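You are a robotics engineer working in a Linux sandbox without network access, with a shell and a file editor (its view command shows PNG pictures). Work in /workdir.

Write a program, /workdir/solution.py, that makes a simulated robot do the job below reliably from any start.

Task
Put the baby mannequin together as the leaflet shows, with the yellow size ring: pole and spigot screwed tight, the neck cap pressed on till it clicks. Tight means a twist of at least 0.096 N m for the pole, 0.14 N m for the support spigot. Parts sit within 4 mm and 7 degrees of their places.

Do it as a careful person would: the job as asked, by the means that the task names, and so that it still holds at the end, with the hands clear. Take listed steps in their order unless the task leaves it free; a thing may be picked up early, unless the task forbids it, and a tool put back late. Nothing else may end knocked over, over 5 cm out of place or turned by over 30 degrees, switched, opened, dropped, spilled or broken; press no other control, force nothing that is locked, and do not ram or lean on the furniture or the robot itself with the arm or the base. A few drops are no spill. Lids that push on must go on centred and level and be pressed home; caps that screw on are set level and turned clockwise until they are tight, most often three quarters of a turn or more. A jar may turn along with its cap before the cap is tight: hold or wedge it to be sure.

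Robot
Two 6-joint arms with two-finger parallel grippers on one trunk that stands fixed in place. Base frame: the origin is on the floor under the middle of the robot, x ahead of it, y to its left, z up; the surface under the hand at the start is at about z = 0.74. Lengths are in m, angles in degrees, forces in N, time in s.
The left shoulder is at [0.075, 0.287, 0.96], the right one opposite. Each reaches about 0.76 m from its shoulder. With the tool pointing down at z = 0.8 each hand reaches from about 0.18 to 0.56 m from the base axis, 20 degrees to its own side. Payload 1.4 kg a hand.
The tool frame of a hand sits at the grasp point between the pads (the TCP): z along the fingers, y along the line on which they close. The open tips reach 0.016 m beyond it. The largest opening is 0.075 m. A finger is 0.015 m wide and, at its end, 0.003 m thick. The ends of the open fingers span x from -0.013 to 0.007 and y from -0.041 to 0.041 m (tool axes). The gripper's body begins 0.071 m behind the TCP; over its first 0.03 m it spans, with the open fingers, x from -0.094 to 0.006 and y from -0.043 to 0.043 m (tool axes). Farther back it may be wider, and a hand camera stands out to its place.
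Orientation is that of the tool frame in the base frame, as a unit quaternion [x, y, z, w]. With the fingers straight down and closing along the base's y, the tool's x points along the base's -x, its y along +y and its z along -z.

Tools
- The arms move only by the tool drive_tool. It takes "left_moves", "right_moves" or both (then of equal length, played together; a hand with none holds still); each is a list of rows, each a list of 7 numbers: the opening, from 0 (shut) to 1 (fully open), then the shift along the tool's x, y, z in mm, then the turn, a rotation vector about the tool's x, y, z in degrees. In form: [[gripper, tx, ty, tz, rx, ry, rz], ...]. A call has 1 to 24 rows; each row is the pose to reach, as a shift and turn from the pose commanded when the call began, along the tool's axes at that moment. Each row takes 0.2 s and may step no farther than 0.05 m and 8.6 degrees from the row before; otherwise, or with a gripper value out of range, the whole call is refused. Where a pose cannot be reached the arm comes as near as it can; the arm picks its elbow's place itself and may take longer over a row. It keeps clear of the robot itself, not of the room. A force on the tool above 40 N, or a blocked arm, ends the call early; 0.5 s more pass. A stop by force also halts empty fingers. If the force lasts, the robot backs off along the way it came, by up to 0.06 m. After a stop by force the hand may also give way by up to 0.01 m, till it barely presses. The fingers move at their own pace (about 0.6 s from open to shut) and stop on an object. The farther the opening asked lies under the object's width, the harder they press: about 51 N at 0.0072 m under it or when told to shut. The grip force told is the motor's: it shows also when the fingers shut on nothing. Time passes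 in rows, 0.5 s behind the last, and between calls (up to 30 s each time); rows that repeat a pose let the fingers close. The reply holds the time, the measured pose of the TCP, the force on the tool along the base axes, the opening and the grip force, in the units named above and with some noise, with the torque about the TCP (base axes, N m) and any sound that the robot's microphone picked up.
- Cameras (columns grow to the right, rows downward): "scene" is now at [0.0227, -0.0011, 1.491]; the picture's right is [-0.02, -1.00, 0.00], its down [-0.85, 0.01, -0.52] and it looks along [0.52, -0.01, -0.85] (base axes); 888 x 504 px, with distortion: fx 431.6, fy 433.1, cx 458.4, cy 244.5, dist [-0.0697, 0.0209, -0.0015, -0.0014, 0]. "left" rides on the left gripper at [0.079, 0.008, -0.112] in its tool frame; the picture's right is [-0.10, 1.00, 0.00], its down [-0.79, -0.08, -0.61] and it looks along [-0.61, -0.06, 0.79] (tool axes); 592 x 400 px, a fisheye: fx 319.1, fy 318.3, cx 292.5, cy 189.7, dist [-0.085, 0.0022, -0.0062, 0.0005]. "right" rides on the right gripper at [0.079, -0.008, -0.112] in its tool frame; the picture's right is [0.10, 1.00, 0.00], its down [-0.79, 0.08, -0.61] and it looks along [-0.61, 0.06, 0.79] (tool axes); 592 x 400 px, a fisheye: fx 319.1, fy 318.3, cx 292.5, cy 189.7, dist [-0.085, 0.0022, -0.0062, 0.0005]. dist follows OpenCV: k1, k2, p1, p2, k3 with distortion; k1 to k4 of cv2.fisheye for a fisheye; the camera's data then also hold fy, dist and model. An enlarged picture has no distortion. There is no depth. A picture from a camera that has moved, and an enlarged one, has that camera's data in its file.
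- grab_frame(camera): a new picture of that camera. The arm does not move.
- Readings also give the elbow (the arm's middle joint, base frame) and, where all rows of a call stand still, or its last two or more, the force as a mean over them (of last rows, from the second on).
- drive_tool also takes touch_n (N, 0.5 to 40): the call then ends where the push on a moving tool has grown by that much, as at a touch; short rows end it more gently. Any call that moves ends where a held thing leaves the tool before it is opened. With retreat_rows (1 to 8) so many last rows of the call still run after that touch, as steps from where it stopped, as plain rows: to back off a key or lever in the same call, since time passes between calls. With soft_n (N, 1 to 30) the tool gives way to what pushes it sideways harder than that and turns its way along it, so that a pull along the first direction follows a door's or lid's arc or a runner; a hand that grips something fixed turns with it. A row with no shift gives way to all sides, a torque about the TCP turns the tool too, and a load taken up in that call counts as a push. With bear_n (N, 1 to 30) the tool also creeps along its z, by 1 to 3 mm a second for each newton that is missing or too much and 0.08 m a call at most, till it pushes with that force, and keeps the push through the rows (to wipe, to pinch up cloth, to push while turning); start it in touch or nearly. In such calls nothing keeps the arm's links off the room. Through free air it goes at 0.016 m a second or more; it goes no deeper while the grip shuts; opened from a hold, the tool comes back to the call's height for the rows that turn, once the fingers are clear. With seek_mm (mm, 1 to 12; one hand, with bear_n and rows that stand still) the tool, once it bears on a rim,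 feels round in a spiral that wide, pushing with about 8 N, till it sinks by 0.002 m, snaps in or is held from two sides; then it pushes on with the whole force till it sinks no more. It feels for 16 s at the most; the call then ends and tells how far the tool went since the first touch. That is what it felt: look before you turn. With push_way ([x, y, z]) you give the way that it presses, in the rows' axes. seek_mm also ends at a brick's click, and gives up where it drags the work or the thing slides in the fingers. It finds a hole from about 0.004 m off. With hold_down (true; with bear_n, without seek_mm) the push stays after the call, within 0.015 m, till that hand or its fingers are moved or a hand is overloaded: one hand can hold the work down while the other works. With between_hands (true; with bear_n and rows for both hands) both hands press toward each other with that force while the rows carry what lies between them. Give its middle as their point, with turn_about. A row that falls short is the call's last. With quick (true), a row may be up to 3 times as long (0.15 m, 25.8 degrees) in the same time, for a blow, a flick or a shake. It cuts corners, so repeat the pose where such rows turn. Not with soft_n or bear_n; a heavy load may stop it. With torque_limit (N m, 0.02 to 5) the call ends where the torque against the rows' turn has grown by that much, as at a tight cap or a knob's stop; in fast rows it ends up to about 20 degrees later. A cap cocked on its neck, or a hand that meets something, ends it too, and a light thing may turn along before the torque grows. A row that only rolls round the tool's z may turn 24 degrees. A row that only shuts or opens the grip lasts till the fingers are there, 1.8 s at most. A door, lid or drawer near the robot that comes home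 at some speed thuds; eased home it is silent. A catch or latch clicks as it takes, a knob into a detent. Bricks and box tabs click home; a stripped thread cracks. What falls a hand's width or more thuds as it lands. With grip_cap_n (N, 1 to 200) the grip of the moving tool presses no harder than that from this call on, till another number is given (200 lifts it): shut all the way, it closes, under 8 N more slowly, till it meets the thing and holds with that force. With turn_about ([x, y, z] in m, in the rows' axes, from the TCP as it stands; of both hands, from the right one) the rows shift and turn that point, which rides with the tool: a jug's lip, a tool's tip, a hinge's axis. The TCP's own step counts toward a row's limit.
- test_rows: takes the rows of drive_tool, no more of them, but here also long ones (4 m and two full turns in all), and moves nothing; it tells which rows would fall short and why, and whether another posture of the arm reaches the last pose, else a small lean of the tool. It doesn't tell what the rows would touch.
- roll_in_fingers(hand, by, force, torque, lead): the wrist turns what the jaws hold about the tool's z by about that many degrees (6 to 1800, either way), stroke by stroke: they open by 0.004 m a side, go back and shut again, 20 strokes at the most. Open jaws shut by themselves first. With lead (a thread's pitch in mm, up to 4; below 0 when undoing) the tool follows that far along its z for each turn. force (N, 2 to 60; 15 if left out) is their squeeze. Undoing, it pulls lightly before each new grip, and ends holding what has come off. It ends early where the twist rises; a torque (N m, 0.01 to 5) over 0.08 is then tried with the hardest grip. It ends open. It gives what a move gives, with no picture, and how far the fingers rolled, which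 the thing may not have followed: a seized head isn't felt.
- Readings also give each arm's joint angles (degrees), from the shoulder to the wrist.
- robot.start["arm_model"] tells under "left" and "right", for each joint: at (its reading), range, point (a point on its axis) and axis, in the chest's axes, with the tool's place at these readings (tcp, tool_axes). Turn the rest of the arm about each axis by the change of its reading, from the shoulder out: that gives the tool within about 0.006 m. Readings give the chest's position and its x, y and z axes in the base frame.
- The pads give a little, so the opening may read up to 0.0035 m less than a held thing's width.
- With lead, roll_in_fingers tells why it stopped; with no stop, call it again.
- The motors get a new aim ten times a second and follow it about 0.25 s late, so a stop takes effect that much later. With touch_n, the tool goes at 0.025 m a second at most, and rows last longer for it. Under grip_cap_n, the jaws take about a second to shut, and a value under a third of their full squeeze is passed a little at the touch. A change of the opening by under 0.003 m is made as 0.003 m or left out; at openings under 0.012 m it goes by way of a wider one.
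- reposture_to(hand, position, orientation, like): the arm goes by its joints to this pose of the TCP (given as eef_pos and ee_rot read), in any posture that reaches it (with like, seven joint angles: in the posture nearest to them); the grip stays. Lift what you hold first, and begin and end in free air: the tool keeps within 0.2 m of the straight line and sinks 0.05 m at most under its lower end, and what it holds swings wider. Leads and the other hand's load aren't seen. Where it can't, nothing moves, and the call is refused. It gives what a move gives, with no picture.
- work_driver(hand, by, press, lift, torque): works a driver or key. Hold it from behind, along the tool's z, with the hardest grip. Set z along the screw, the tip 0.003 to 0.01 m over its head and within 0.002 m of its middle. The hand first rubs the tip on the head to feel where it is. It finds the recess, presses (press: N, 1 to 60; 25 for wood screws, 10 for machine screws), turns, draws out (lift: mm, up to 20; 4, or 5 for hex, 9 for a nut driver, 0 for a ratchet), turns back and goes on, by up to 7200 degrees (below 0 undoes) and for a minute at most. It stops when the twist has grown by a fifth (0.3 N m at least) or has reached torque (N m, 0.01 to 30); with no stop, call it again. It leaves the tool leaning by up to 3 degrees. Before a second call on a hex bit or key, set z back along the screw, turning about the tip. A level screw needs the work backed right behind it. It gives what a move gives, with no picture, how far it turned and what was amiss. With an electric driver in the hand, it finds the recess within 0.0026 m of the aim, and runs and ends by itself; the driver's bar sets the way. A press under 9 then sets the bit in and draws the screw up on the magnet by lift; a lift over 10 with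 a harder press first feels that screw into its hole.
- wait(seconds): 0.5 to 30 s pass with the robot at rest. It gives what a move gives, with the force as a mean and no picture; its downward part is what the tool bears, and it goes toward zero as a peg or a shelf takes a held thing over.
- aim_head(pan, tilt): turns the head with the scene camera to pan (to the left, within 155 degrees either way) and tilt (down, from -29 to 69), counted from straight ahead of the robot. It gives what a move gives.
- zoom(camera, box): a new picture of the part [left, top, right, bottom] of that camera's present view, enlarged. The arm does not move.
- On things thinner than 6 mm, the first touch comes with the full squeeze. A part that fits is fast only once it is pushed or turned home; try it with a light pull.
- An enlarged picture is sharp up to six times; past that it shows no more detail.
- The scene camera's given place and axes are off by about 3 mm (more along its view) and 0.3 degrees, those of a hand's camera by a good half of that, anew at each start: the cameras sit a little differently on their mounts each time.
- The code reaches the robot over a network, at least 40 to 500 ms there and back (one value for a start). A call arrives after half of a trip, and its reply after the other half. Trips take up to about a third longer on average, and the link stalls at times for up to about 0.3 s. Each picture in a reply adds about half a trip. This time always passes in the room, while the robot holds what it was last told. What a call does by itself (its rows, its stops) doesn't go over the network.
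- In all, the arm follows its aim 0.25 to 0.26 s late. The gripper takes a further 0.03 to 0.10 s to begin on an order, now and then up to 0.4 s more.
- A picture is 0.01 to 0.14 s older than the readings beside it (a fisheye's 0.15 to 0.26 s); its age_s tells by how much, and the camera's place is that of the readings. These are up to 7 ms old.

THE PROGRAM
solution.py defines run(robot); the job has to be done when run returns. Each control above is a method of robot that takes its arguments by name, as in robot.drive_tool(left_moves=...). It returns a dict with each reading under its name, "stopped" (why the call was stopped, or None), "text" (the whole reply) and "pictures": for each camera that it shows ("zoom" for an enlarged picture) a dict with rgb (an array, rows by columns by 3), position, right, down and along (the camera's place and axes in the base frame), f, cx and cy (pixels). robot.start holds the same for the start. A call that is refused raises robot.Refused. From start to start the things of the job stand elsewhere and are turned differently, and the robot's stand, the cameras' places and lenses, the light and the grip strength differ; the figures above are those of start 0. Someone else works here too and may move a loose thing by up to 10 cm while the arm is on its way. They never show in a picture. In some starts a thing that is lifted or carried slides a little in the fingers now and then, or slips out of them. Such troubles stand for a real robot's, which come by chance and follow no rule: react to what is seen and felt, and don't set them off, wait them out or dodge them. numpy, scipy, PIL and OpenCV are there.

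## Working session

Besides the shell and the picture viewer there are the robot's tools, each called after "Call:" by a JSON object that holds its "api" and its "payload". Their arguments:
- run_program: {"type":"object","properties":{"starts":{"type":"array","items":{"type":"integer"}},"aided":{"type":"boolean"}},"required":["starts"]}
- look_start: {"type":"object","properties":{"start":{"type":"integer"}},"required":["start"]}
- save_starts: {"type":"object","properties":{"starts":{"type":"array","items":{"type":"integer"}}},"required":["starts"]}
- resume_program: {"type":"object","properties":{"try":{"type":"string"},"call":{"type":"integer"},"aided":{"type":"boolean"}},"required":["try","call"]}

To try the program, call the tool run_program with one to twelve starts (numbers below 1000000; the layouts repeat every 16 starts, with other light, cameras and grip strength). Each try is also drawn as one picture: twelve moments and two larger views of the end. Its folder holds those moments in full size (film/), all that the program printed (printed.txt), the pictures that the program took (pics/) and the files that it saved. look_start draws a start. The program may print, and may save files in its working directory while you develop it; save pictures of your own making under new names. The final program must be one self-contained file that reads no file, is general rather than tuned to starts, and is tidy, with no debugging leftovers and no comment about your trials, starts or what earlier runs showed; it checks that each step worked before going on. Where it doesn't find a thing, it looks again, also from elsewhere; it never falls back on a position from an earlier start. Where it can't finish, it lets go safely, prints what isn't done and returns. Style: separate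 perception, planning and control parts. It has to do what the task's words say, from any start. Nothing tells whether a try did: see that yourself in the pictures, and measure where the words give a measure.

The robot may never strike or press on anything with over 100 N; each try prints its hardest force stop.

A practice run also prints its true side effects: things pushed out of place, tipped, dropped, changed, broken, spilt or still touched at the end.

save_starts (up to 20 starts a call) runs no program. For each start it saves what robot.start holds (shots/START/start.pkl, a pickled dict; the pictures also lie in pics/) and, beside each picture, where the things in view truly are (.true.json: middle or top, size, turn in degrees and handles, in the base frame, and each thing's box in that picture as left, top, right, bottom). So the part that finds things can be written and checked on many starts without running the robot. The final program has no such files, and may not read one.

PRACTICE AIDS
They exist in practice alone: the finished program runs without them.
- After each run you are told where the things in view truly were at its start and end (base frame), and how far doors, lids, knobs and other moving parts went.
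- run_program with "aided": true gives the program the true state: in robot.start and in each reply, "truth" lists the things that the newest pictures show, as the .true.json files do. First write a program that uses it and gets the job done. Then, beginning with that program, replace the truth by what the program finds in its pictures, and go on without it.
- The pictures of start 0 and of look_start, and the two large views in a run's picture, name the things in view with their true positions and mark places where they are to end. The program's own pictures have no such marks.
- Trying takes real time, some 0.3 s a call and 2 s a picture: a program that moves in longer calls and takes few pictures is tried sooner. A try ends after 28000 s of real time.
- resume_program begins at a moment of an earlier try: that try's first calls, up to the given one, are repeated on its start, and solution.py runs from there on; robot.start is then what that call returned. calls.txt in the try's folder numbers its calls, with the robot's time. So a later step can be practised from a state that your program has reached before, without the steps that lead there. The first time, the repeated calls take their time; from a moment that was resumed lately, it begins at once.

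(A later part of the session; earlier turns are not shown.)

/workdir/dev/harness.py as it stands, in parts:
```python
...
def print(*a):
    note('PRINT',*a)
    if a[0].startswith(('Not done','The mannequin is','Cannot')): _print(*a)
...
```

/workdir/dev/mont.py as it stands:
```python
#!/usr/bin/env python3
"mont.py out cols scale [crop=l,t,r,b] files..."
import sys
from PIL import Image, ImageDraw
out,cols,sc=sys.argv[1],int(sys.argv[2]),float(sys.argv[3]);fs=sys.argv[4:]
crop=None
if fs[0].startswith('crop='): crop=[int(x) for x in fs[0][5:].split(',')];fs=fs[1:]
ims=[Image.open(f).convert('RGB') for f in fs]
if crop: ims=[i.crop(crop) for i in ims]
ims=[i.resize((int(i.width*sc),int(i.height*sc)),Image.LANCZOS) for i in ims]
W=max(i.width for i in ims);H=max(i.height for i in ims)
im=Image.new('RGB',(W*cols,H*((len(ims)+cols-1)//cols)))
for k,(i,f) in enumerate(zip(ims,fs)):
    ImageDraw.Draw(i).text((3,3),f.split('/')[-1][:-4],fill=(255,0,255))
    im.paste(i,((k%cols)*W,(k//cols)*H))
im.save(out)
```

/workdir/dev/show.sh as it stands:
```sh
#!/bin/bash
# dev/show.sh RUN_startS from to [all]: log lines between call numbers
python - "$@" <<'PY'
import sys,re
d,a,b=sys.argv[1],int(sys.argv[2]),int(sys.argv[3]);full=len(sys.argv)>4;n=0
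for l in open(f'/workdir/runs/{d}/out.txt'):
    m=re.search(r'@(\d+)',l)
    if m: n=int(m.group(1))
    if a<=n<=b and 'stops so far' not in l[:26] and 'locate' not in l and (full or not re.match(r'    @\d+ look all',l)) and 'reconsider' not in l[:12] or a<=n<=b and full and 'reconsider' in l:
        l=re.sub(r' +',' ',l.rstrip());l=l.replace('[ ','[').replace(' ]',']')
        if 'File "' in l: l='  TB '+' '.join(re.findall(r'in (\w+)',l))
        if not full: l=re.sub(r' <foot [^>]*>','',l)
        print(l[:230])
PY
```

Call:
{"api": "run_program", "payload": {"starts": [96,101,102,103,104,106,107,108,109,110], "aided": true}}

```text
start 96: the program ran to its end; ended at 1589 s after 1015 calls; force stops 0; side effects: none; picture: runs/036_start96/film.png
truly, at the start (base frame, m): mannequin foot middle [0.409, 0.007, 0.756], turned 81.0 degrees; cover ring middle [0.497, -0.16, 0.746], turned -68.0 degrees; yellow size ring middle [0.408, -0.484, 0.749], turned 152.0 degrees; hip piece middle [0.462, 0.229, 0.807], turned -91.0 degrees; waist piece middle [0.61, 0.21, 0.787], turned 86.0 degrees; chest piece middle [0.45, 0.413, 0.809], turned 167.0 degrees; neck piece middle [0.362, -0.368, 0.761], turned 148.0 degrees; mannequin arm middle [0.601, -0.433, 0.763], turned 52.0 degrees; mannequin arm middle [0.546, 0.045, 0.762], turned -38.0 degrees; pole middle [0.419, -0.164, 0.749], turned -9.0 degrees; support spigot middle [0.61, -0.113, 0.752], turned 59.0 degrees; neck cap middle [0.511, -0.36, 0.753], turned -85.0 degrees; peg board middle [0.36, -0.222, 0.752], turned -83.0 degrees; blue size ring middle [0.472, -0.29, 0.749], turned -90.0 degrees; arm holder middle [0.63, -0.234, 0.817], turned -88.0 degrees
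truly, at the end (base frame, m): mannequin foot middle [0.387, -0.015, 0.756], turned -23.0 degrees; cover ring middle [0.387, -0.016, 0.756], turned -129.0 degrees; yellow size ring middle [0.387, -0.015, 0.771], turned 138.0 degrees; hip piece middle [0.387, -0.016, 0.864], turned -90.0 degrees; waist piece middle [0.387, -0.015, 0.954], turned 90.0 degrees; chest piece middle [0.388, -0.015, 1.046], turned 90.0 degrees; neck piece middle [0.388, -0.015, 1.114], turned 154.0 degrees; mannequin arm middle [0.387, -0.128, 0.997], turned -90.0 degrees; mannequin arm middle [0.389, 0.097, 0.997], turned 90.0 degrees; neck cap middle [0.388, -0.015, 1.14], turned -38.0 degrees; peg board middle [0.36, -0.222, 0.752], turned -83.0 degrees; blue size ring middle [0.472, -0.29, 0.749], turned -90.0 degrees
The mannequin is put together.

start 101: the program ran to its end; ended at 2129 s after 1155 calls; force stops 0; side effects: none; picture: runs/036_start101/film.png
truly, at the start (base frame, m): mannequin foot middle [0.5, 0.12, 0.756], turned -90.0 degrees; cover ring middle [0.354, 0.022, 0.746], turned 27.0 degrees; yellow size ring middle [0.683, 0.089, 0.749], turned -60.0 degrees; hip piece middle [0.4, 0.34, 0.807], turned -80.0 degrees; waist piece middle [0.575, 0.347, 0.787], turned -104.0 degrees; chest piece middle [0.566, 0.549, 0.809], turned 45.0 degrees; neck piece middle [0.709, -0.109, 0.761], turned 80.0 degrees; mannequin arm middle [0.558, -0.34, 0.762], turned 72.0 degrees; mannequin arm middle [0.492, -0.115, 0.763], turned 109.0 degrees; pole middle [0.412, -0.167, 0.761], turned -152.0 degrees; support spigot middle [0.613, -0.022, 0.752], turned -14.0 degrees; neck cap middle [0.488, -0.379, 0.753], turned 115.0 degrees; blue size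 ring middle [0.478, -0.201, 0.749], turned -101.0 degrees; peg board middle [0.39, -0.118, 0.752], turned -96.0 degrees
truly, at the end (base frame, m): mannequin foot middle [0.449, 0.128, 0.756], turned 164.0 degrees; cover ring middle [0.449, 0.129, 0.756], turned -67.0 degrees; yellow size ring middle [0.449, 0.129, 0.771], turned 179.0 degrees; hip piece middle [0.449, 0.128, 0.864], turned -89.0 degrees; waist piece middle [0.449, 0.128, 0.954], turned -89.0 degrees; chest piece middle [0.448, 0.128, 1.046], turned -89.0 degrees; neck piece middle [0.449, 0.128, 1.114], turned 28.0 degrees; mannequin arm middle [0.45, 0.016, 0.997], turned -89.0 degrees; mannequin arm middle [0.446, 0.24, 0.997], turned 91.0 degrees; neck cap middle [0.449, 0.128, 1.14], turned 141.0 degrees
The mannequin is put together.

start 102: the program ran to its end; ended at 1980 s after 1041 calls; force stops 0; side effects: none; picture: runs/036_start102/film.png
truly, at the start (base frame, m): mannequin foot middle [0.508, 0.154, 0.756], turned -87.0 degrees; cover ring middle [0.559, 0.015, 0.746], turned 19.0 degrees; yellow size ring middle [0.67, 0.143, 0.749], turned 118.0 degrees; hip piece middle [0.389, 0.368, 0.807], turned -87.0 degrees; waist piece middle [0.588, 0.356, 0.787], turned 79.0 degrees; chest piece middle [0.543, 0.565, 0.809], turned 131.0 degrees; neck piece middle [0.44, -0.269, 0.761], turned 156.0 degrees; mannequin arm middle [0.604, -0.348, 0.763], turned 47.0 degrees; mannequin arm middle [0.687, -0.122, 0.763], turned -123.0 degrees; pole middle [0.385, 0.015, 0.749], turned 162.0 degrees; support spigot middle [0.402, -0.057, 0.765], turned 106.0 degrees; neck cap middle [0.407, -0.383, 0.753], turned -104.0 degrees; blue size ring middle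 [0.472, -0.19, 0.749], turned -90.0 degrees; peg board middle [0.427, -0.073, 0.752], turned -61.0 degrees
truly, at the end (base frame, m): mannequin foot middle [0.389, 0.168, 0.756], turned 157.0 degrees; cover ring middle [0.389, 0.167, 0.756], turned -102.0 degrees; yellow size ring middle [0.389, 0.169, 0.771], turned -35.0 degrees; hip piece middle [0.389, 0.168, 0.864], turned -92.0 degrees; waist piece middle [0.389, 0.168, 0.954], turned 88.0 degrees; chest piece middle [0.389, 0.168, 1.046], turned 88.0 degrees; neck piece middle [0.389, 0.169, 1.114], turned -171.0 degrees; mannequin arm middle [0.393, 0.28, 0.997], turned 88.0 degrees; mannequin arm middle [0.385, 0.056, 0.997], turned -92.0 degrees; neck cap middle [0.389, 0.169, 1.14], turned -34.0 degrees
The mannequin is put together.

start 103: the program ran to its end; ended at 1051 s after 459 calls; force stops 0; side effects: wj form pole on the floor; picture: runs/036_start103/film.png
truly, at the start (base frame, m): mannequin foot middle [0.559, 0.179, 0.756], turned 86.0 degrees; cover ring middle [0.422, -0.191, 0.746], turned 153.0 degrees; yellow size ring middle [0.739, -0.131, 0.749], turned 28.0 degrees; hip piece middle [0.455, 0.374, 0.807], turned -80.0 degrees; waist piece middle [0.608, 0.393, 0.787], turned -87.0 degrees; chest piece middle [0.526, 0.592, 0.809], turned -34.0 degrees; neck piece middle [0.47, -0.292, 0.761], turned -149.0 degrees; mannequin arm middle [0.64, 0.027, 0.764], turned -96.0 degrees; mannequin arm middle [0.556, -0.028, 0.764], turned 28.0 degrees; pole middle [0.391, 0.188, 0.749], turned -110.0 degrees; support spigot middle [0.456, -0.13, 0.752], turned -81.0 degrees; neck cap middle [0.567, -0.229, 0.753], turned 102.0 degrees; peg board middle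 [0.436, -0.037, 0.752], turned -87.0 degrees; blue size ring middle [0.522, -0.14, 0.749], turned -90.0 degrees; returns tray middle [0.59, -0.68, 0.775], turned -86.0 degrees
truly, at the end (base frame, m): mannequin foot middle [0.481, 0.14, 0.756], turned 84.0 degrees; cover ring middle [0.482, 0.14, 0.756], turned 172.0 degrees; yellow size ring middle [0.739, -0.131, 0.749], turned 28.0 degrees; hip piece middle [0.625, 0.217, 0.807], turned -90.0 degrees; waist piece middle [0.608, 0.393, 0.787], turned -87.0 degrees; chest piece middle [0.526, 0.592, 0.809], turned -34.0 degrees; neck piece middle [0.47, -0.292, 0.761], turned -149.0 degrees; mannequin arm middle [0.64, 0.027, 0.764], turned -96.0 degrees; mannequin arm middle [0.556, -0.028, 0.764], turned 29.0 degrees; support spigot middle [0.456, -0.13, 0.752], turned -81.0 degrees; neck cap middle [0.567, -0.229, 0.753], turned 102.0 degrees
ABORTED

start 104: the program ran to its end; ended at 1771 s after 1090 calls; force stops 0; side effects: none; picture: runs/036_start104/film.png
truly, at the start (base frame, m): mannequin foot middle [0.481, 0.01, 0.756], turned -74.0 degrees; cover ring middle [0.736, 0.004, 0.746], turned 77.0 degrees; yellow size ring middle [0.431, -0.319, 0.749], turned 128.0 degrees; hip piece middle [0.465, 0.242, 0.807], turned -84.0 degrees; waist piece middle [0.66, 0.243, 0.787], turned -101.0 degrees; chest piece middle [0.491, 0.474, 0.809], turned 148.0 degrees; neck piece middle [0.416, -0.431, 0.761], turned 164.0 degrees; mannequin arm middle [0.697, -0.265, 0.812], turned -32.0 degrees; mannequin arm middle [0.578, -0.236, 0.808], turned 173.0 degrees; pole middle [0.518, -0.102, 0.749], turned 54.0 degrees; support spigot middle [0.678, -0.136, 0.752], turned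 22.0 degrees; neck cap middle [0.54, -0.466, 0.753], turned 30.0 degrees; peg board middle [0.44, -0.186, 0.752], turned -88.0 degrees; blue size ring middle [0.534, -0.281, 0.749], turned -105.0 degrees; arm holder middle [0.642, -0.258, 0.817], turned -105.0 degrees
truly, at the end (base frame, m): mannequin foot middle [0.428, 0.052, 0.756], turned -163.0 degrees; cover ring middle [0.427, 0.052, 0.756], turned 11.0 degrees; yellow size ring middle [0.427, 0.052, 0.771], turned 92.0 degrees; hip piece middle [0.428, 0.053, 0.864], turned -90.0 degrees; waist piece middle [0.428, 0.053, 0.954], turned -90.0 degrees; chest piece middle [0.427, 0.053, 1.046], turned 91.0 degrees; neck piece middle [0.428, 0.053, 1.114], turned -88.0 degrees; mannequin arm middle [0.426, 0.165, 0.997], turned 91.0 degrees; mannequin arm middle [0.428, -0.059, 0.997], turned -89.0 degrees; neck cap middle [0.428, 0.053, 1.14], turned 92.0 degrees
The mannequin is put together.

start 106: the program ran to its end; ended at 1745 s after 1047 calls; force stops 0; side effects: none; picture: runs/036_start106/film.png
truly, at the start (base frame, m): mannequin foot middle [0.471, 0.12, 0.756], turned 179.0 degrees; cover ring middle [0.632, 0.173, 0.746], turned -161.0 degrees; yellow size ring middle [0.598, -0.34, 0.749], turned 140.0 degrees; hip piece middle [0.405, 0.323, 0.807], turned -88.0 degrees; waist piece middle [0.573, 0.324, 0.787], turned -9.0 degrees; chest piece middle [0.484, 0.575, 0.809], turned 42.0 degrees; neck piece middle [0.4, -0.34, 0.761], turned 38.0 degrees; mannequin arm middle [0.631, -0.267, 0.761], turned 153.0 degrees; mannequin arm middle [0.693, -0.014, 0.763], turned 4.0 degrees; pole middle [0.324, -0.26, 0.749], turned -12.0 degrees; support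 spigot middle [0.529, -0.306, 0.752], turned 131.0 degrees; neck cap middle [0.671, -0.326, 0.753], turned 1.0 degrees; blue size ring middle [0.564, -0.223, 0.749], turned -67.0 degrees; returns tray middle [0.54, -0.73, 0.775], turned -86.0 degrees; peg board middle [0.382, -0.09, 0.752], turned -90.0 degrees
truly, at the end (base frame, m): mannequin foot middle [0.394, 0.099, 0.756], turned 94.0 degrees; cover ring middle [0.394, 0.098, 0.756], turned 72.0 degrees; yellow size ring middle [0.394, 0.098, 0.771], turned -170.0 degrees; hip piece middle [0.395, 0.099, 0.864], turned -91.0 degrees; waist piece middle [0.394, 0.1, 0.954], turned -91.0 degrees; chest piece middle [0.394, 0.1, 1.046], turned -90.0 degrees; neck piece middle [0.394, 0.101, 1.114], turned 149.0 degrees; mannequin arm middle [0.394, -0.012, 0.997], turned -90.0 degrees; mannequin arm middle [0.395, 0.213, 0.997], turned 90.0 degrees; neck cap middle [0.394, 0.101, 1.14], turned 57.0 degrees
The mannequin is put together.

start 107: the program ran to its end; ended at 1672 s after 953 calls; force stops 0; side effects: none; picture: runs/036_start107/film.png
truly, at the start (base frame, m): mannequin foot middle [0.384, 0.008, 0.756], turned 76.0 degrees; cover ring middle [0.454, -0.147, 0.746], turned -92.0 degrees; yellow size ring middle [0.483, -0.456, 0.749], turned -16.0 degrees; hip piece middle [0.472, 0.216, 0.807], turned -100.0 degrees; waist piece middle [0.645, 0.004, 0.787], turned -47.0 degrees; chest piece middle [0.473, 0.379, 0.809], turned 178.0 degrees; neck piece middle [0.464, -0.352, 0.761], turned -179.0 degrees; mannequin arm middle [0.603, -0.13, 0.763], turned -128.0 degrees; mannequin arm middle [0.449, -0.072, 0.763], turned 101.0 degrees; pole middle [0.66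, -0.271, 0.749], turned -139.0 degrees; support spigot middle [0.582, -0.396, 0.752], turned -52.0 degrees; neck cap middle [0.365, -0.441, 0.753], turned -168.0 degrees; peg board middle [0.372, -0.189, 0.752], turned -88.0 degrees; blue size ring middle [0.472, -0.29, 0.749], turned -90.0 degrees; arm holder middle [0.562, -0.232, 0.817], turned -88.0 degrees; leaflet middle [0.707, 0.436, 0.873], turned -88.0 degrees
truly, at the end (base frame, m): mannequin foot middle [0.38, 0.006, 0.756], turned -8.0 degrees; cover ring middle [0.381, 0.005, 0.756], turned -112.0 degrees; yellow size ring middle [0.381, 0.005, 0.771], turned 3.0 degrees; hip piece middle [0.38, 0.005, 0.864], turned -89.0 degrees; waist piece middle [0.379, 0.005, 0.954], turned -90.0 degrees; chest piece middle [0.379, 0.005, 1.046], turned 90.0 degrees; neck piece middle [0.379, 0.005, 1.114], turned 174.0 degrees; mannequin arm middle [0.38, -0.107, 0.997], turned -90.0 degrees; mannequin arm middle [0.378, 0.117, 0.997], turned 90.0 degrees; neck cap middle [0.379, 0.005, 1.14], turned -53.0 degrees
The mannequin is put together.

start 108: the program ran to its end; ended at 1882 s after 1301 calls; force stops 0; side effects: none; picture: runs/036_start108/film.png
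truly, at the start (base frame, m): mannequin foot middle [0.508, 0.225, 0.756], turned 5.0 degrees; cover ring middle [0.347, 0.228, 0.746], turned 176.0 degrees; yellow size ring middle [0.585, 0.086, 0.749], turned -106.0 degrees; hip piece middle [0.395, 0.421, 0.807], turned -78.0 degrees; waist piece middle [0.586, 0.43, 0.787], turned -163.0 degrees; chest piece middle [0.382, 0.604, 0.809], turned 17.0 degrees; neck piece middle [0.391, -0.253, 0.761], turned -157.0 degrees; mannequin arm middle [0.566, -0.169, 0.766], turned -51.0 degrees; mannequin arm middle [0.513, -0.078, 0.761], turned 26.0 degrees; pole middle [0.507, -0.2, 0.749], turned -158.0 degrees; support spigot middle [0.358, 0.284, 0.752], turned 118.0 degrees; neck cap middle [0.572, -0.244, 0.753], turned -123.0 degrees; peg board middle [0.382, 0.01, 0.752], turned -90.0 degrees; returns tray middle [0.54, -0.63, 0.775], turned -86.0 degrees; arm holder middle [0.577, -0.026, 0.817], turned -88.0 degrees; blue size ring middle [0.473, -0.082, 0.749], turned -90.0 degrees
truly, at the end (base frame, m): mannequin foot middle [0.479, 0.175, 0.756], turned -104.0 degrees; cover ring middle [0.479, 0.175, 0.756], turned 74.0 degrees; yellow size ring middle [0.479, 0.176, 0.771], turned -170.0 degrees; hip piece middle [0.479, 0.175, 0.864], turned -87.0 degrees; waist piece middle [0.479, 0.175, 0.954], turned 93.0 degrees; chest piece middle [0.479, 0.174, 1.046], turned -87.0 degrees; neck piece middle [0.48, 0.173, 1.114], turned -122.0 degrees; mannequin arm middle [0.486, 0.062, 0.997], turned -87.0 degrees; mannequin arm middle [0.472, 0.286, 0.997], turned 93.0 degrees; neck cap middle [0.48, 0.173, 1.14], turned -53.0 degrees; returns tray middle [0.54, -0.63, 0.775], turned -86.0 degrees
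The mannequin is put together.

start 109: the program ran to its end; ended at 1933 s after 1217 calls; force stops 0; side effects: none; picture: runs/036_start109/film.png
truly, at the start (base frame, m): mannequin foot middle [0.55, 0.12, 0.756], turned -90.0 degrees; cover ring middle [0.406, 0.054, 0.746], turned -18.0 degrees; yellow size ring middle [0.535, -0.077, 0.749], turned -23.0 degrees; hip piece middle [0.452, 0.33, 0.807], turned -84.0 degrees; waist piece middle [0.65, 0.321, 0.787], turned -129.0 degrees; chest piece middle [0.546, 0.555, 0.809], turned -150.0 degrees; neck piece middle [0.409, -0.219, 0.761], turned -100.0 degrees; mannequin arm middle [0.692, -0.309, 0.762], turned 130.0 degrees; mannequin arm middle [0.702, 0.04, 0.762], turned -106.0 degrees; pole middle [0.385, 0.003, 0.749], turned 136.0 degrees; support spigot middle [0.465, -0.067, 0.758], turned -45.0 degrees; neck cap middle [0.487, -0.314, 0.753], turned 108.0 degrees; blue size ring middle [0.522, -0.19, 0.749], turned -90.0 degrees; peg board middle [0.416, -0.093, 0.752], turned -91.0 degrees
truly, at the end (base frame, m): mannequin foot middle [0.465, 0.155, 0.756], turned 152.0 degrees; cover ring middle [0.465, 0.155, 0.756], turned -64.0 degrees; yellow size ring middle [0.466, 0.154, 0.771], turned -157.0 degrees; hip piece middle [0.466, 0.156, 0.864], turned -87.0 degrees; waist piece middle [0.465, 0.155, 0.954], turned -87.0 degrees; chest piece middle [0.466, 0.155, 1.046], turned 93.0 degrees; neck piece middle [0.467, 0.155, 1.114], turned -66.0 degrees; mannequin arm middle [0.459, 0.267, 0.997], turned 93.0 degrees; mannequin arm middle [0.473, 0.043, 0.997], turned -87.0 degrees; neck cap middle [0.467, 0.155, 1.14], turned 159.0 degrees
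The mannequin is put together.

start 110: the program ran to its end; ended at 1740 s after 1080 calls; force stops 0; side effects: none; picture: runs/036_start110/film.png
truly, at the start (base frame, m): mannequin foot middle [0.464, 0.159, 0.756], turned -174.0 degrees; cover ring middle [0.633, -0.243, 0.746], turned -4.0 degrees; yellow size ring middle [0.415, -0.295, 0.749], turned 19.0 degrees; hip piece middle [0.494, 0.379, 0.807], turned -82.0 degrees; waist piece middle [0.701, 0.131, 0.787], turned -68.0 degrees; chest piece middle [0.473, 0.615, 0.809], turned 172.0 degrees; neck piece middle [0.379, -0.199, 0.761], turned -17.0 degrees; mannequin arm middle [0.687, -0.184, 0.761], turned -175.0 degrees; mannequin arm middle [0.551, -0.037, 0.766], turned -160.0 degrees; pole middle [0.317, -0.167, 0.749], turned -68.0 degrees; support spigot middle [0.671, -0.044, 0.752], turned 2.0 degrees; neck cap middle [0.515, -0.236, 0.753], turned 95.0 degrees; peg board middle [0.382, -0.04, 0.752], turned -90.0 degrees; returns tray middle [0.54, -0.68, 0.775], turned -86.0 degrees; blue size ring middle [0.472, -0.14, 0.749], turned -90.0 degrees; arm holder middle [0.564, -0.104, 0.817], turned -88.0 degrees
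truly, at the end (base frame, m): mannequin foot middle [0.459, 0.156, 0.756], turned 86.0 degrees; cover ring middle [0.458, 0.156, 0.756], turned -57.0 degrees; yellow size ring middle [0.459, 0.155, 0.771], turned -57.0 degrees; hip piece middle [0.459, 0.155, 0.864], turned -88.0 degrees; waist piece middle [0.459, 0.155, 0.954], turned -87.0 degrees; chest piece middle [0.459, 0.156, 1.046], turned 93.0 degrees; neck piece middle [0.459, 0.156, 1.114], turned 24.0 degrees; mannequin arm middle [0.465, 0.044, 0.997], turned -87.0 degrees; mannequin arm middle [0.452, 0.268, 0.997], turned 93.0 degrees; neck cap middle [0.459, 0.156, 1.14], turned 107.0 degrees
The mannequin is put together.
```

```bash
cd /workdir; grep -E '^(PRINT|END|ABORT|set aside)|desync|HEARD' runs/036_start*/out.txt | grep -v 'stops so far' | cut -c10-200 | grep -v "The mannequin is put" | cut -c1-150 | head -70; dev/show.sh 036_start103 100 260 | cut -c1-190 | head -60
```

```text
start101/out.txt:    HEARD stopped in row 8 (right hand): the held thing left the tool; the commanded pose is now the measured one
start101/out.txt:PRINT The cap: the cap has slipped out of the fingers.
start101/out.txt:    HEARD heard: snap
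start101/out.txt:END sim 2121.8 real 3347 cpu 281 MB 684 {'drive_tool': (667, 2158), 'aim_head': (1, 2), 'grab_frame': (201, 300), 'zoom': (286, 429)}
start102/out.txt:set aside arm
start102/out.txt:PRINT The hip: found no way to handle the arm.
start102/out.txt:PRINT The arm: the arm is not where it was.
start102/out.txt:    HEARD heard: snap
start102/out.txt:END sim 1972.9 real 3352 cpu 608 MB 1024 {'drive_tool': (605, 1935), 'aim_head': (1, 2), 'grab_frame': (178, 250), 'zoom': (257, 325)
start103/out.txt:    HEARD heard: thud, thud
start103/out.txt:PRINT The pole: the pole is not to be seen.
start103/out.txt:PRINT The pole: the pole is not to be seen.
start103/out.txt:PRINT The pole: the pole is not to be seen.
start103/out.txt:set aside hip
start103/out.txt:PRINT The pole: the pole is not where it was.
start103/out.txt:PRINT The pole: the pole is not to be seen.
start103/out.txt:PRINT The pole: the pole is not to be seen.
start103/out.txt:PRINT The pole: the pole is not to be seen.
start103/out.txt:PRINT The pole: the pole is not to be seen.
start103/out.txt:ABORTED
start103/out.txt:END sim 1050.8 real 1477 cpu 296 MB 393 {'drive_tool': (192, 726), 'aim_head': (1, 2), 'grab_frame': (100, 137), 'zoom': (166, 167)}
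start104/out.txt:PRINT The arm: the arm is not where it was.
start104/out.txt:PRINT The arm: a pose is out of reach.
start104/out.txt:    HEARD heard: snap
start104/out.txt:END sim 1768.2 real 2965 cpu 316 MB 1011 {'drive_tool': (655, 1901), 'aim_head': (1, 2), 'grab_frame': (182, 237), 'zoom': (252, 333)
start106/out.txt:    HEARD stopped in row 5 (right hand): the held thing left the tool; the commanded pose is now the measured one
start106/out.txt:PRINT The spigot: the spigot has slipped out of the fingers.
start106/out.txt:PRINT The arm: the fingers have missed the arm.
start106/out.txt:    HEARD heard: snap
start106/out.txt:END sim 1740.7 real 2814 cpu 318 MB 462 {'drive_tool': (605, 1815), 'aim_head': (1, 1), 'grab_frame': (182, 226), 'zoom': (259, 268)}
start107/out.txt:PRINT The pole: a pose is out of reach.
start107/out.txt:    HEARD heard: snap
start107/out.txt:END sim 1666.6 real 2730 cpu 280 MB 455 {'drive_tool': (519, 1721), 'aim_head': (1, 2), 'grab_frame': (168, 229), 'zoom': (265, 328)}
start108/out.txt:PRINT The cover: the cover is not where it was.
start108/out.txt:set aside arm
start108/out.txt:PRINT The pole: the pole does not go on.
start108/out.txt:PRINT The arm: the arm does not go on.
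start108/out.txt:    HEARD heard: snap
start108/out.txt:END sim 1880.0 real 3065 cpu 355 MB 1123 {'drive_tool': (760, 2033), 'aim_head': (1, 1), 'grab_frame': (220, 240), 'zoom': (320, 271)
start109/out.txt:PRINT The arm: the arm does not go on.
start109/out.txt:    HEARD heard: snap
start109/out.txt:END sim 1929.8 real 3196 cpu 324 MB 1062 {'drive_tool': (695, 2114), 'aim_head': (1, 2), 'grab_frame': (206, 249), 'zoom': (315, 321)
start110/out.txt:    HEARD heard: snap
start110/out.txt:END sim 1735.8 real 2756 cpu 289 MB 685 {'drive_tool': (647, 1829), 'aim_head': (1, 2), 'grab_frame': (169, 211), 'zoom': (263, 281)}
start96/out.txt:PRINT The cover: the cover is not where it was.
start96/out.txt:    HEARD heard: snap
start96/out.txt:END sim 1586.5 real 2592 cpu 269 MB 637 {'drive_tool': (600, 1690), 'aim_head': (1, 2), 'grab_frame': (171, 199), 'zoom': (243, 228)}
 @100 drawn [-0.27 0.53 -8.47] of 12 [-2.5 -2. 2.1]
 @102 slid 0 [-0.67 -0.3 -12.5] of 12 [-1.4 -1.8 3.9]
 align 0.74 [0.74]
 @106 seen True [-0.3 0.12 -11.02] of 12 [-1.4 -1.5 0.6]
 align 0.79 [0.79]
 seat True 1.07 0.68 <cover [482 140 756] y172 t0 err [3.1 1.2 1.2] t1>
===== pole1 @112 sim 212 real 419 cpu 66
 @119 look DENIED all 0.07 pole [0.07] n2 d0.0/0.0 <pole [215 156 9] y-67 t90 err [178.1 33.7 741.] t88>
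 @119 look* DENIED all 0.26 pole [0.26] n6 d11.2/5.1 <pole [215 156 9] y-67 t90 err [185.8 27.6 743.4] t93>
 @132 look DENIED all 0.03 pole [0.03] n1 d0.1/0.1 <pole [215 156 9] y-67 t90 err [178.2 33.7 741.1] t88>
 @132 look* DENIED all 0.21 pole [0.21] n9 d10.0/1.6 <pole [215 156 9] y-67 t90 err [186.7 32.5 744.6] t90>
stray <pole [215 156 9] y-67 t90 err [178.1 33.7 741.] t88>
 seek 1 []
 seek 2 []
 seek 3 []
 seek 4 []
 seek 5 []
 seek 6 []
 seek 7 []
PRINT The pole: the pole is not to be seen.
  TB do next_part
===== trouble @155 sim 331 real 587 cpu 99
===== pole1 @155 sim 331 real 587 cpu 99
 seek 1 []
 seek 2 []
 seek 3 []
 seek 4 []
 seek 5 []
 seek 6 []
 seek 7 []
PRINT The pole: the pole is not to be seen.
  TB do next_part
===== trouble @196 sim 427 real 711 cpu 128
===== pole1 @196 sim 427 real 711 cpu 128
 seek 1 []
 seek 2 []
 seek 3 []
 seek 4 []
 seek 5 []
 seek 6 []
 seek 7 []
PRINT The pole: the pole is not to be seen.
  TB do next_part
===== trouble @236 sim 524 real 835 cpu 158
===== pole1 @236 sim 524 real 835 cpu 158
 seek 1 ['<pole [215 156 9] y-67 t90 err [217.3 174.8 755.8] t133>']
set aside hip
plan hip @254 cpu161 0.45 ['l w50 t40'] True [630 219 741]
 trimmed [-0.46 0.15 -0.68 -1.55 1.52 0.48]
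 width 49.7 50.0 52.3
```

```bash
cd /workdir && dev/show.sh 036_start103 30 100 all | cut -c1-230 | head -40; grep -n -B2 -A1 thud runs/036_start103/out.txt | cut -c1-200; ls runs/036_start103/*.jpg | head -14
```

```text
===== cover1 @40 sim 77 real 220 cpu 46
plan foot @45 cpu46 0.28 ['l w24 t30'] True [487 140 741]
 @48 look all 0.79 l4.1 foot [0.81, 0.84] n191 d0.3/0.3 <foot [559 179 756] y86 t0 err [3.6 1.8 0.3] t0>
 @51 look all 0.78 l1.8 foot [0.81, 0.83] n167 d0.2/0.1 <foot [559 179 756] y86 t0 err [3.6 1.7 0.4] t0>
 trimmed [0.71 0.52 0.08 0.4 3.99 -1.64]
 width 23.4 23.6 52.0
 @59 look all 0.75 l3.0 foot [0.72, 0.67] n136 d1.0/0.6 <foot [557 180 793] y86 t1 err [4.2 1.3 -0.7] t1>
 @59 look* all 0.75 l3.0 foot [0.72, 0.67] n136 d1.0/0.5 <foot [557 180 793] y86 t1 err [4.2 1.3 -0.7] t1>
plan foot @59 cpu52 0.01 ['l w25 t29'] True [487 140 741]
 @62 look all 0.78 l1.0 foot [0.74, 0.69] n143 d0.0/0.3 <foot [476 142 789] y86 t2 err [3.5 2. -1.] t2>
 HEARD heard: thud, thud
 put down [0.43 -2.91 -1.98 -16.46 -4.31 2.21]
 @72 look all 0.81 l0.8 foot [0.81, 0.87] n182 d1.0/0.6 <foot [481 140 756] y84 t0 err [4.1 1.3 -0.1] t0>
plan cover @72 cpu56 3.27 ['r w54 t38'] True [485 141 750]
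 @76 look all 0.74 r5.3 cover [0.77, 0.68] n125 d0.2/0.5 <cover [422 -191 746] y153 t0 err [3.1 -0.1 -0.] t0>
 @79 look all 0.73 r0.9 cover [0.72, 0.67] n91 d0.4/0.2 <cover [422 -191 746] y153 t0 err [2.7 -0.1 0.1] t0>
 trimmed [-0.61 -0.85 -0.36 3.1 0.01 1.41]
 width 49.0 54.0 52.1
 @87 look all 0.73 r0.5 cover [0.78, 0.76, 0.73] n155 d0.5/0.3 <cover [425 -190 788] y152 t0 err [2.9 -0. 0.] t1>
plan cover @87 cpu59 2.43 ['r w51 t39'] True [485 141 750]
 @92 look all 0.69 r1.3 cover [0.77, 0.69, 0.0] n136 d0.2/1.0 <cover [487 143 791] y171 t1 err [3.2 1.1 1.3] t1> foot [0.73, 0.36, 0.85] n125 d0.4/0.7 <foot [481 140 756] y84 t0 err [3.8 1.1 0.7] t0>
 @96 look all 0.66 r0.5 cover [0.76, 0.69] n134 d0.2/0.4 <cover [481 138 773] y171 t9 err [3.2 1.7 1.2] t9> foot [0.65, 0.32] n57 d0.4/0.9 <foot [481 140 756] y84 t0 err [3.9 0.8 0.6] t0>
 @96 hover [0.35 0.19 6.11] of 12 [-0.2 0. -0.3]
 @99 lowered [2.32 0.15 -3.04] of 12 [-3.4 -3.5 4.2]
 @100 drawn [-0.27 0.53 -8.47] of 12 [-2.5 -2. 2.1]
19-plan foot @59 cpu52 0.01 ['l w25 t29'] True [487 140 741]
20-    @62 look all 0.78 l1.0 foot [0.74, 0.69] n143 d0.0/0.3 <foot [476 142 789] y86 t2 err [ 3.5  2.  -1. ] t2>
21:    HEARD heard: thud, thud
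22-  put down [  0.43  -2.91  -1.98 -16.46  -4.31   2.21]
runs/036_start103/0048_foot.jpg
runs/036_start103/0051_foot.jpg
runs/036_start103/0059_foot.jpg
runs/036_start103/0059_foot_wide.jpg
runs/036_start103/0062_foot.jpg
runs/036_start103/0072_foot.jpg
runs/036_start103/0076_cover.jpg
runs/036_start103/0079_cover.jpg
runs/036_start103/0087_cover.jpg
runs/036_start103/0092_cover_foot.jpg
runs/036_start103/0096_cover_foot.jpg
runs/036_start103/0106_cover_foot.jpg
runs/036_start103/0112_cover_foot.jpg
runs/036_start103/0119_pole.jpg
```

```bash
cd /workdir && python dev/mont.py /tmp/a.png 1 0.9 runs/036_start103/0059_foot.jpg runs/036_start103/0062_foot.jpg runs/036_start103/0072_foot.jpg; head -12 runs/036_start103/out.txt | grep seek | cut -c1-700; python - <<'EOF'
import pickle,numpy as np
log=pickle.load(open('/workdir/runs/036_start103/log.pkl','rb'))
for n,k,a,r in log:
    if 57<=n<=70 and k=='drive_tool': print(n,r['time'],np.round(r['left_eef_pos'],3),r['left_force'],len(a['left_moves']),'thud' in r['text'])
EOF
```

```text
  seek 1 ['<cap [ 567 -229  753] y102 t0 err [3.4 0.8 0.4] t0>', '<neck [ 470 -292  761] y-149 t0 err [ 3.1 -0.3  0.5] t0>', '<blue [ 522 -140  749] y-90 t0 err [3.4 0.5 0. ] t0>', '<yellow [ 739 -131  749] y28 t0 err [4.4 1.1 0. ] t0>', '<arm [556 -28 764] y28 t102 err [-0.   0.8  4. ] t101>', '<spigot [ 456 -130  752] y-81 t95 err [2.  1.1 1.7] t95>', '<cover [ 422 -191  746] y153 t0 err [ 3.3 -0.1  0. ] t0>', '<pole [391 188 749] y-110 t90 err [1.8 0.8 2.5] t90>', '<arm [640  27 764] y-96 t95 err [5.6 1.2 0.7] t98>']
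  seek 9 ['<arm [556 -28 764] y28 t102 err [3.3 0.7 0.9] t101>', '<spigot [ 456 -130  752] y-81 t95 err [3.  0.8 1. ] t94>', '<pole [391 188 749] y-110 t90 err [2.2 2.2 1.2] t88>', '<arm [640  27 764] y-96 t95 err [3.2 1.5 1.1] t94>']
57 124.2 [0.554 0.181 0.804] [2.4, -0.3, -15.3] 10 False
60 128.7 [0.473 0.144 0.799] [1.3, 0.5, -16.2] 11 False
63 131.7 [0.475 0.144 0.768] [-1.6, 0.4, -15.0] 7 False
64 133.2 [0.48  0.142 0.772] [-0.9, 0.6, -15.0] 4 True
65 135.3 [0.478 0.143 0.765] [-1.3, 0.1, -1.8] 7 False
66 136.4 [0.478 0.143 0.766] [-1.0, -0.3, -11.2] 2 False
67 137.8 [0.476 0.144 0.765] [2.3, -1.7, -3.8] 3 False
68 139.3 [0.476 0.143 0.764] [-0.3, 0.1, 0.1] 1 False
69 143.6 [0.456 0.15  0.805] [-1.0, 0.8, -1.0] 8 False
```

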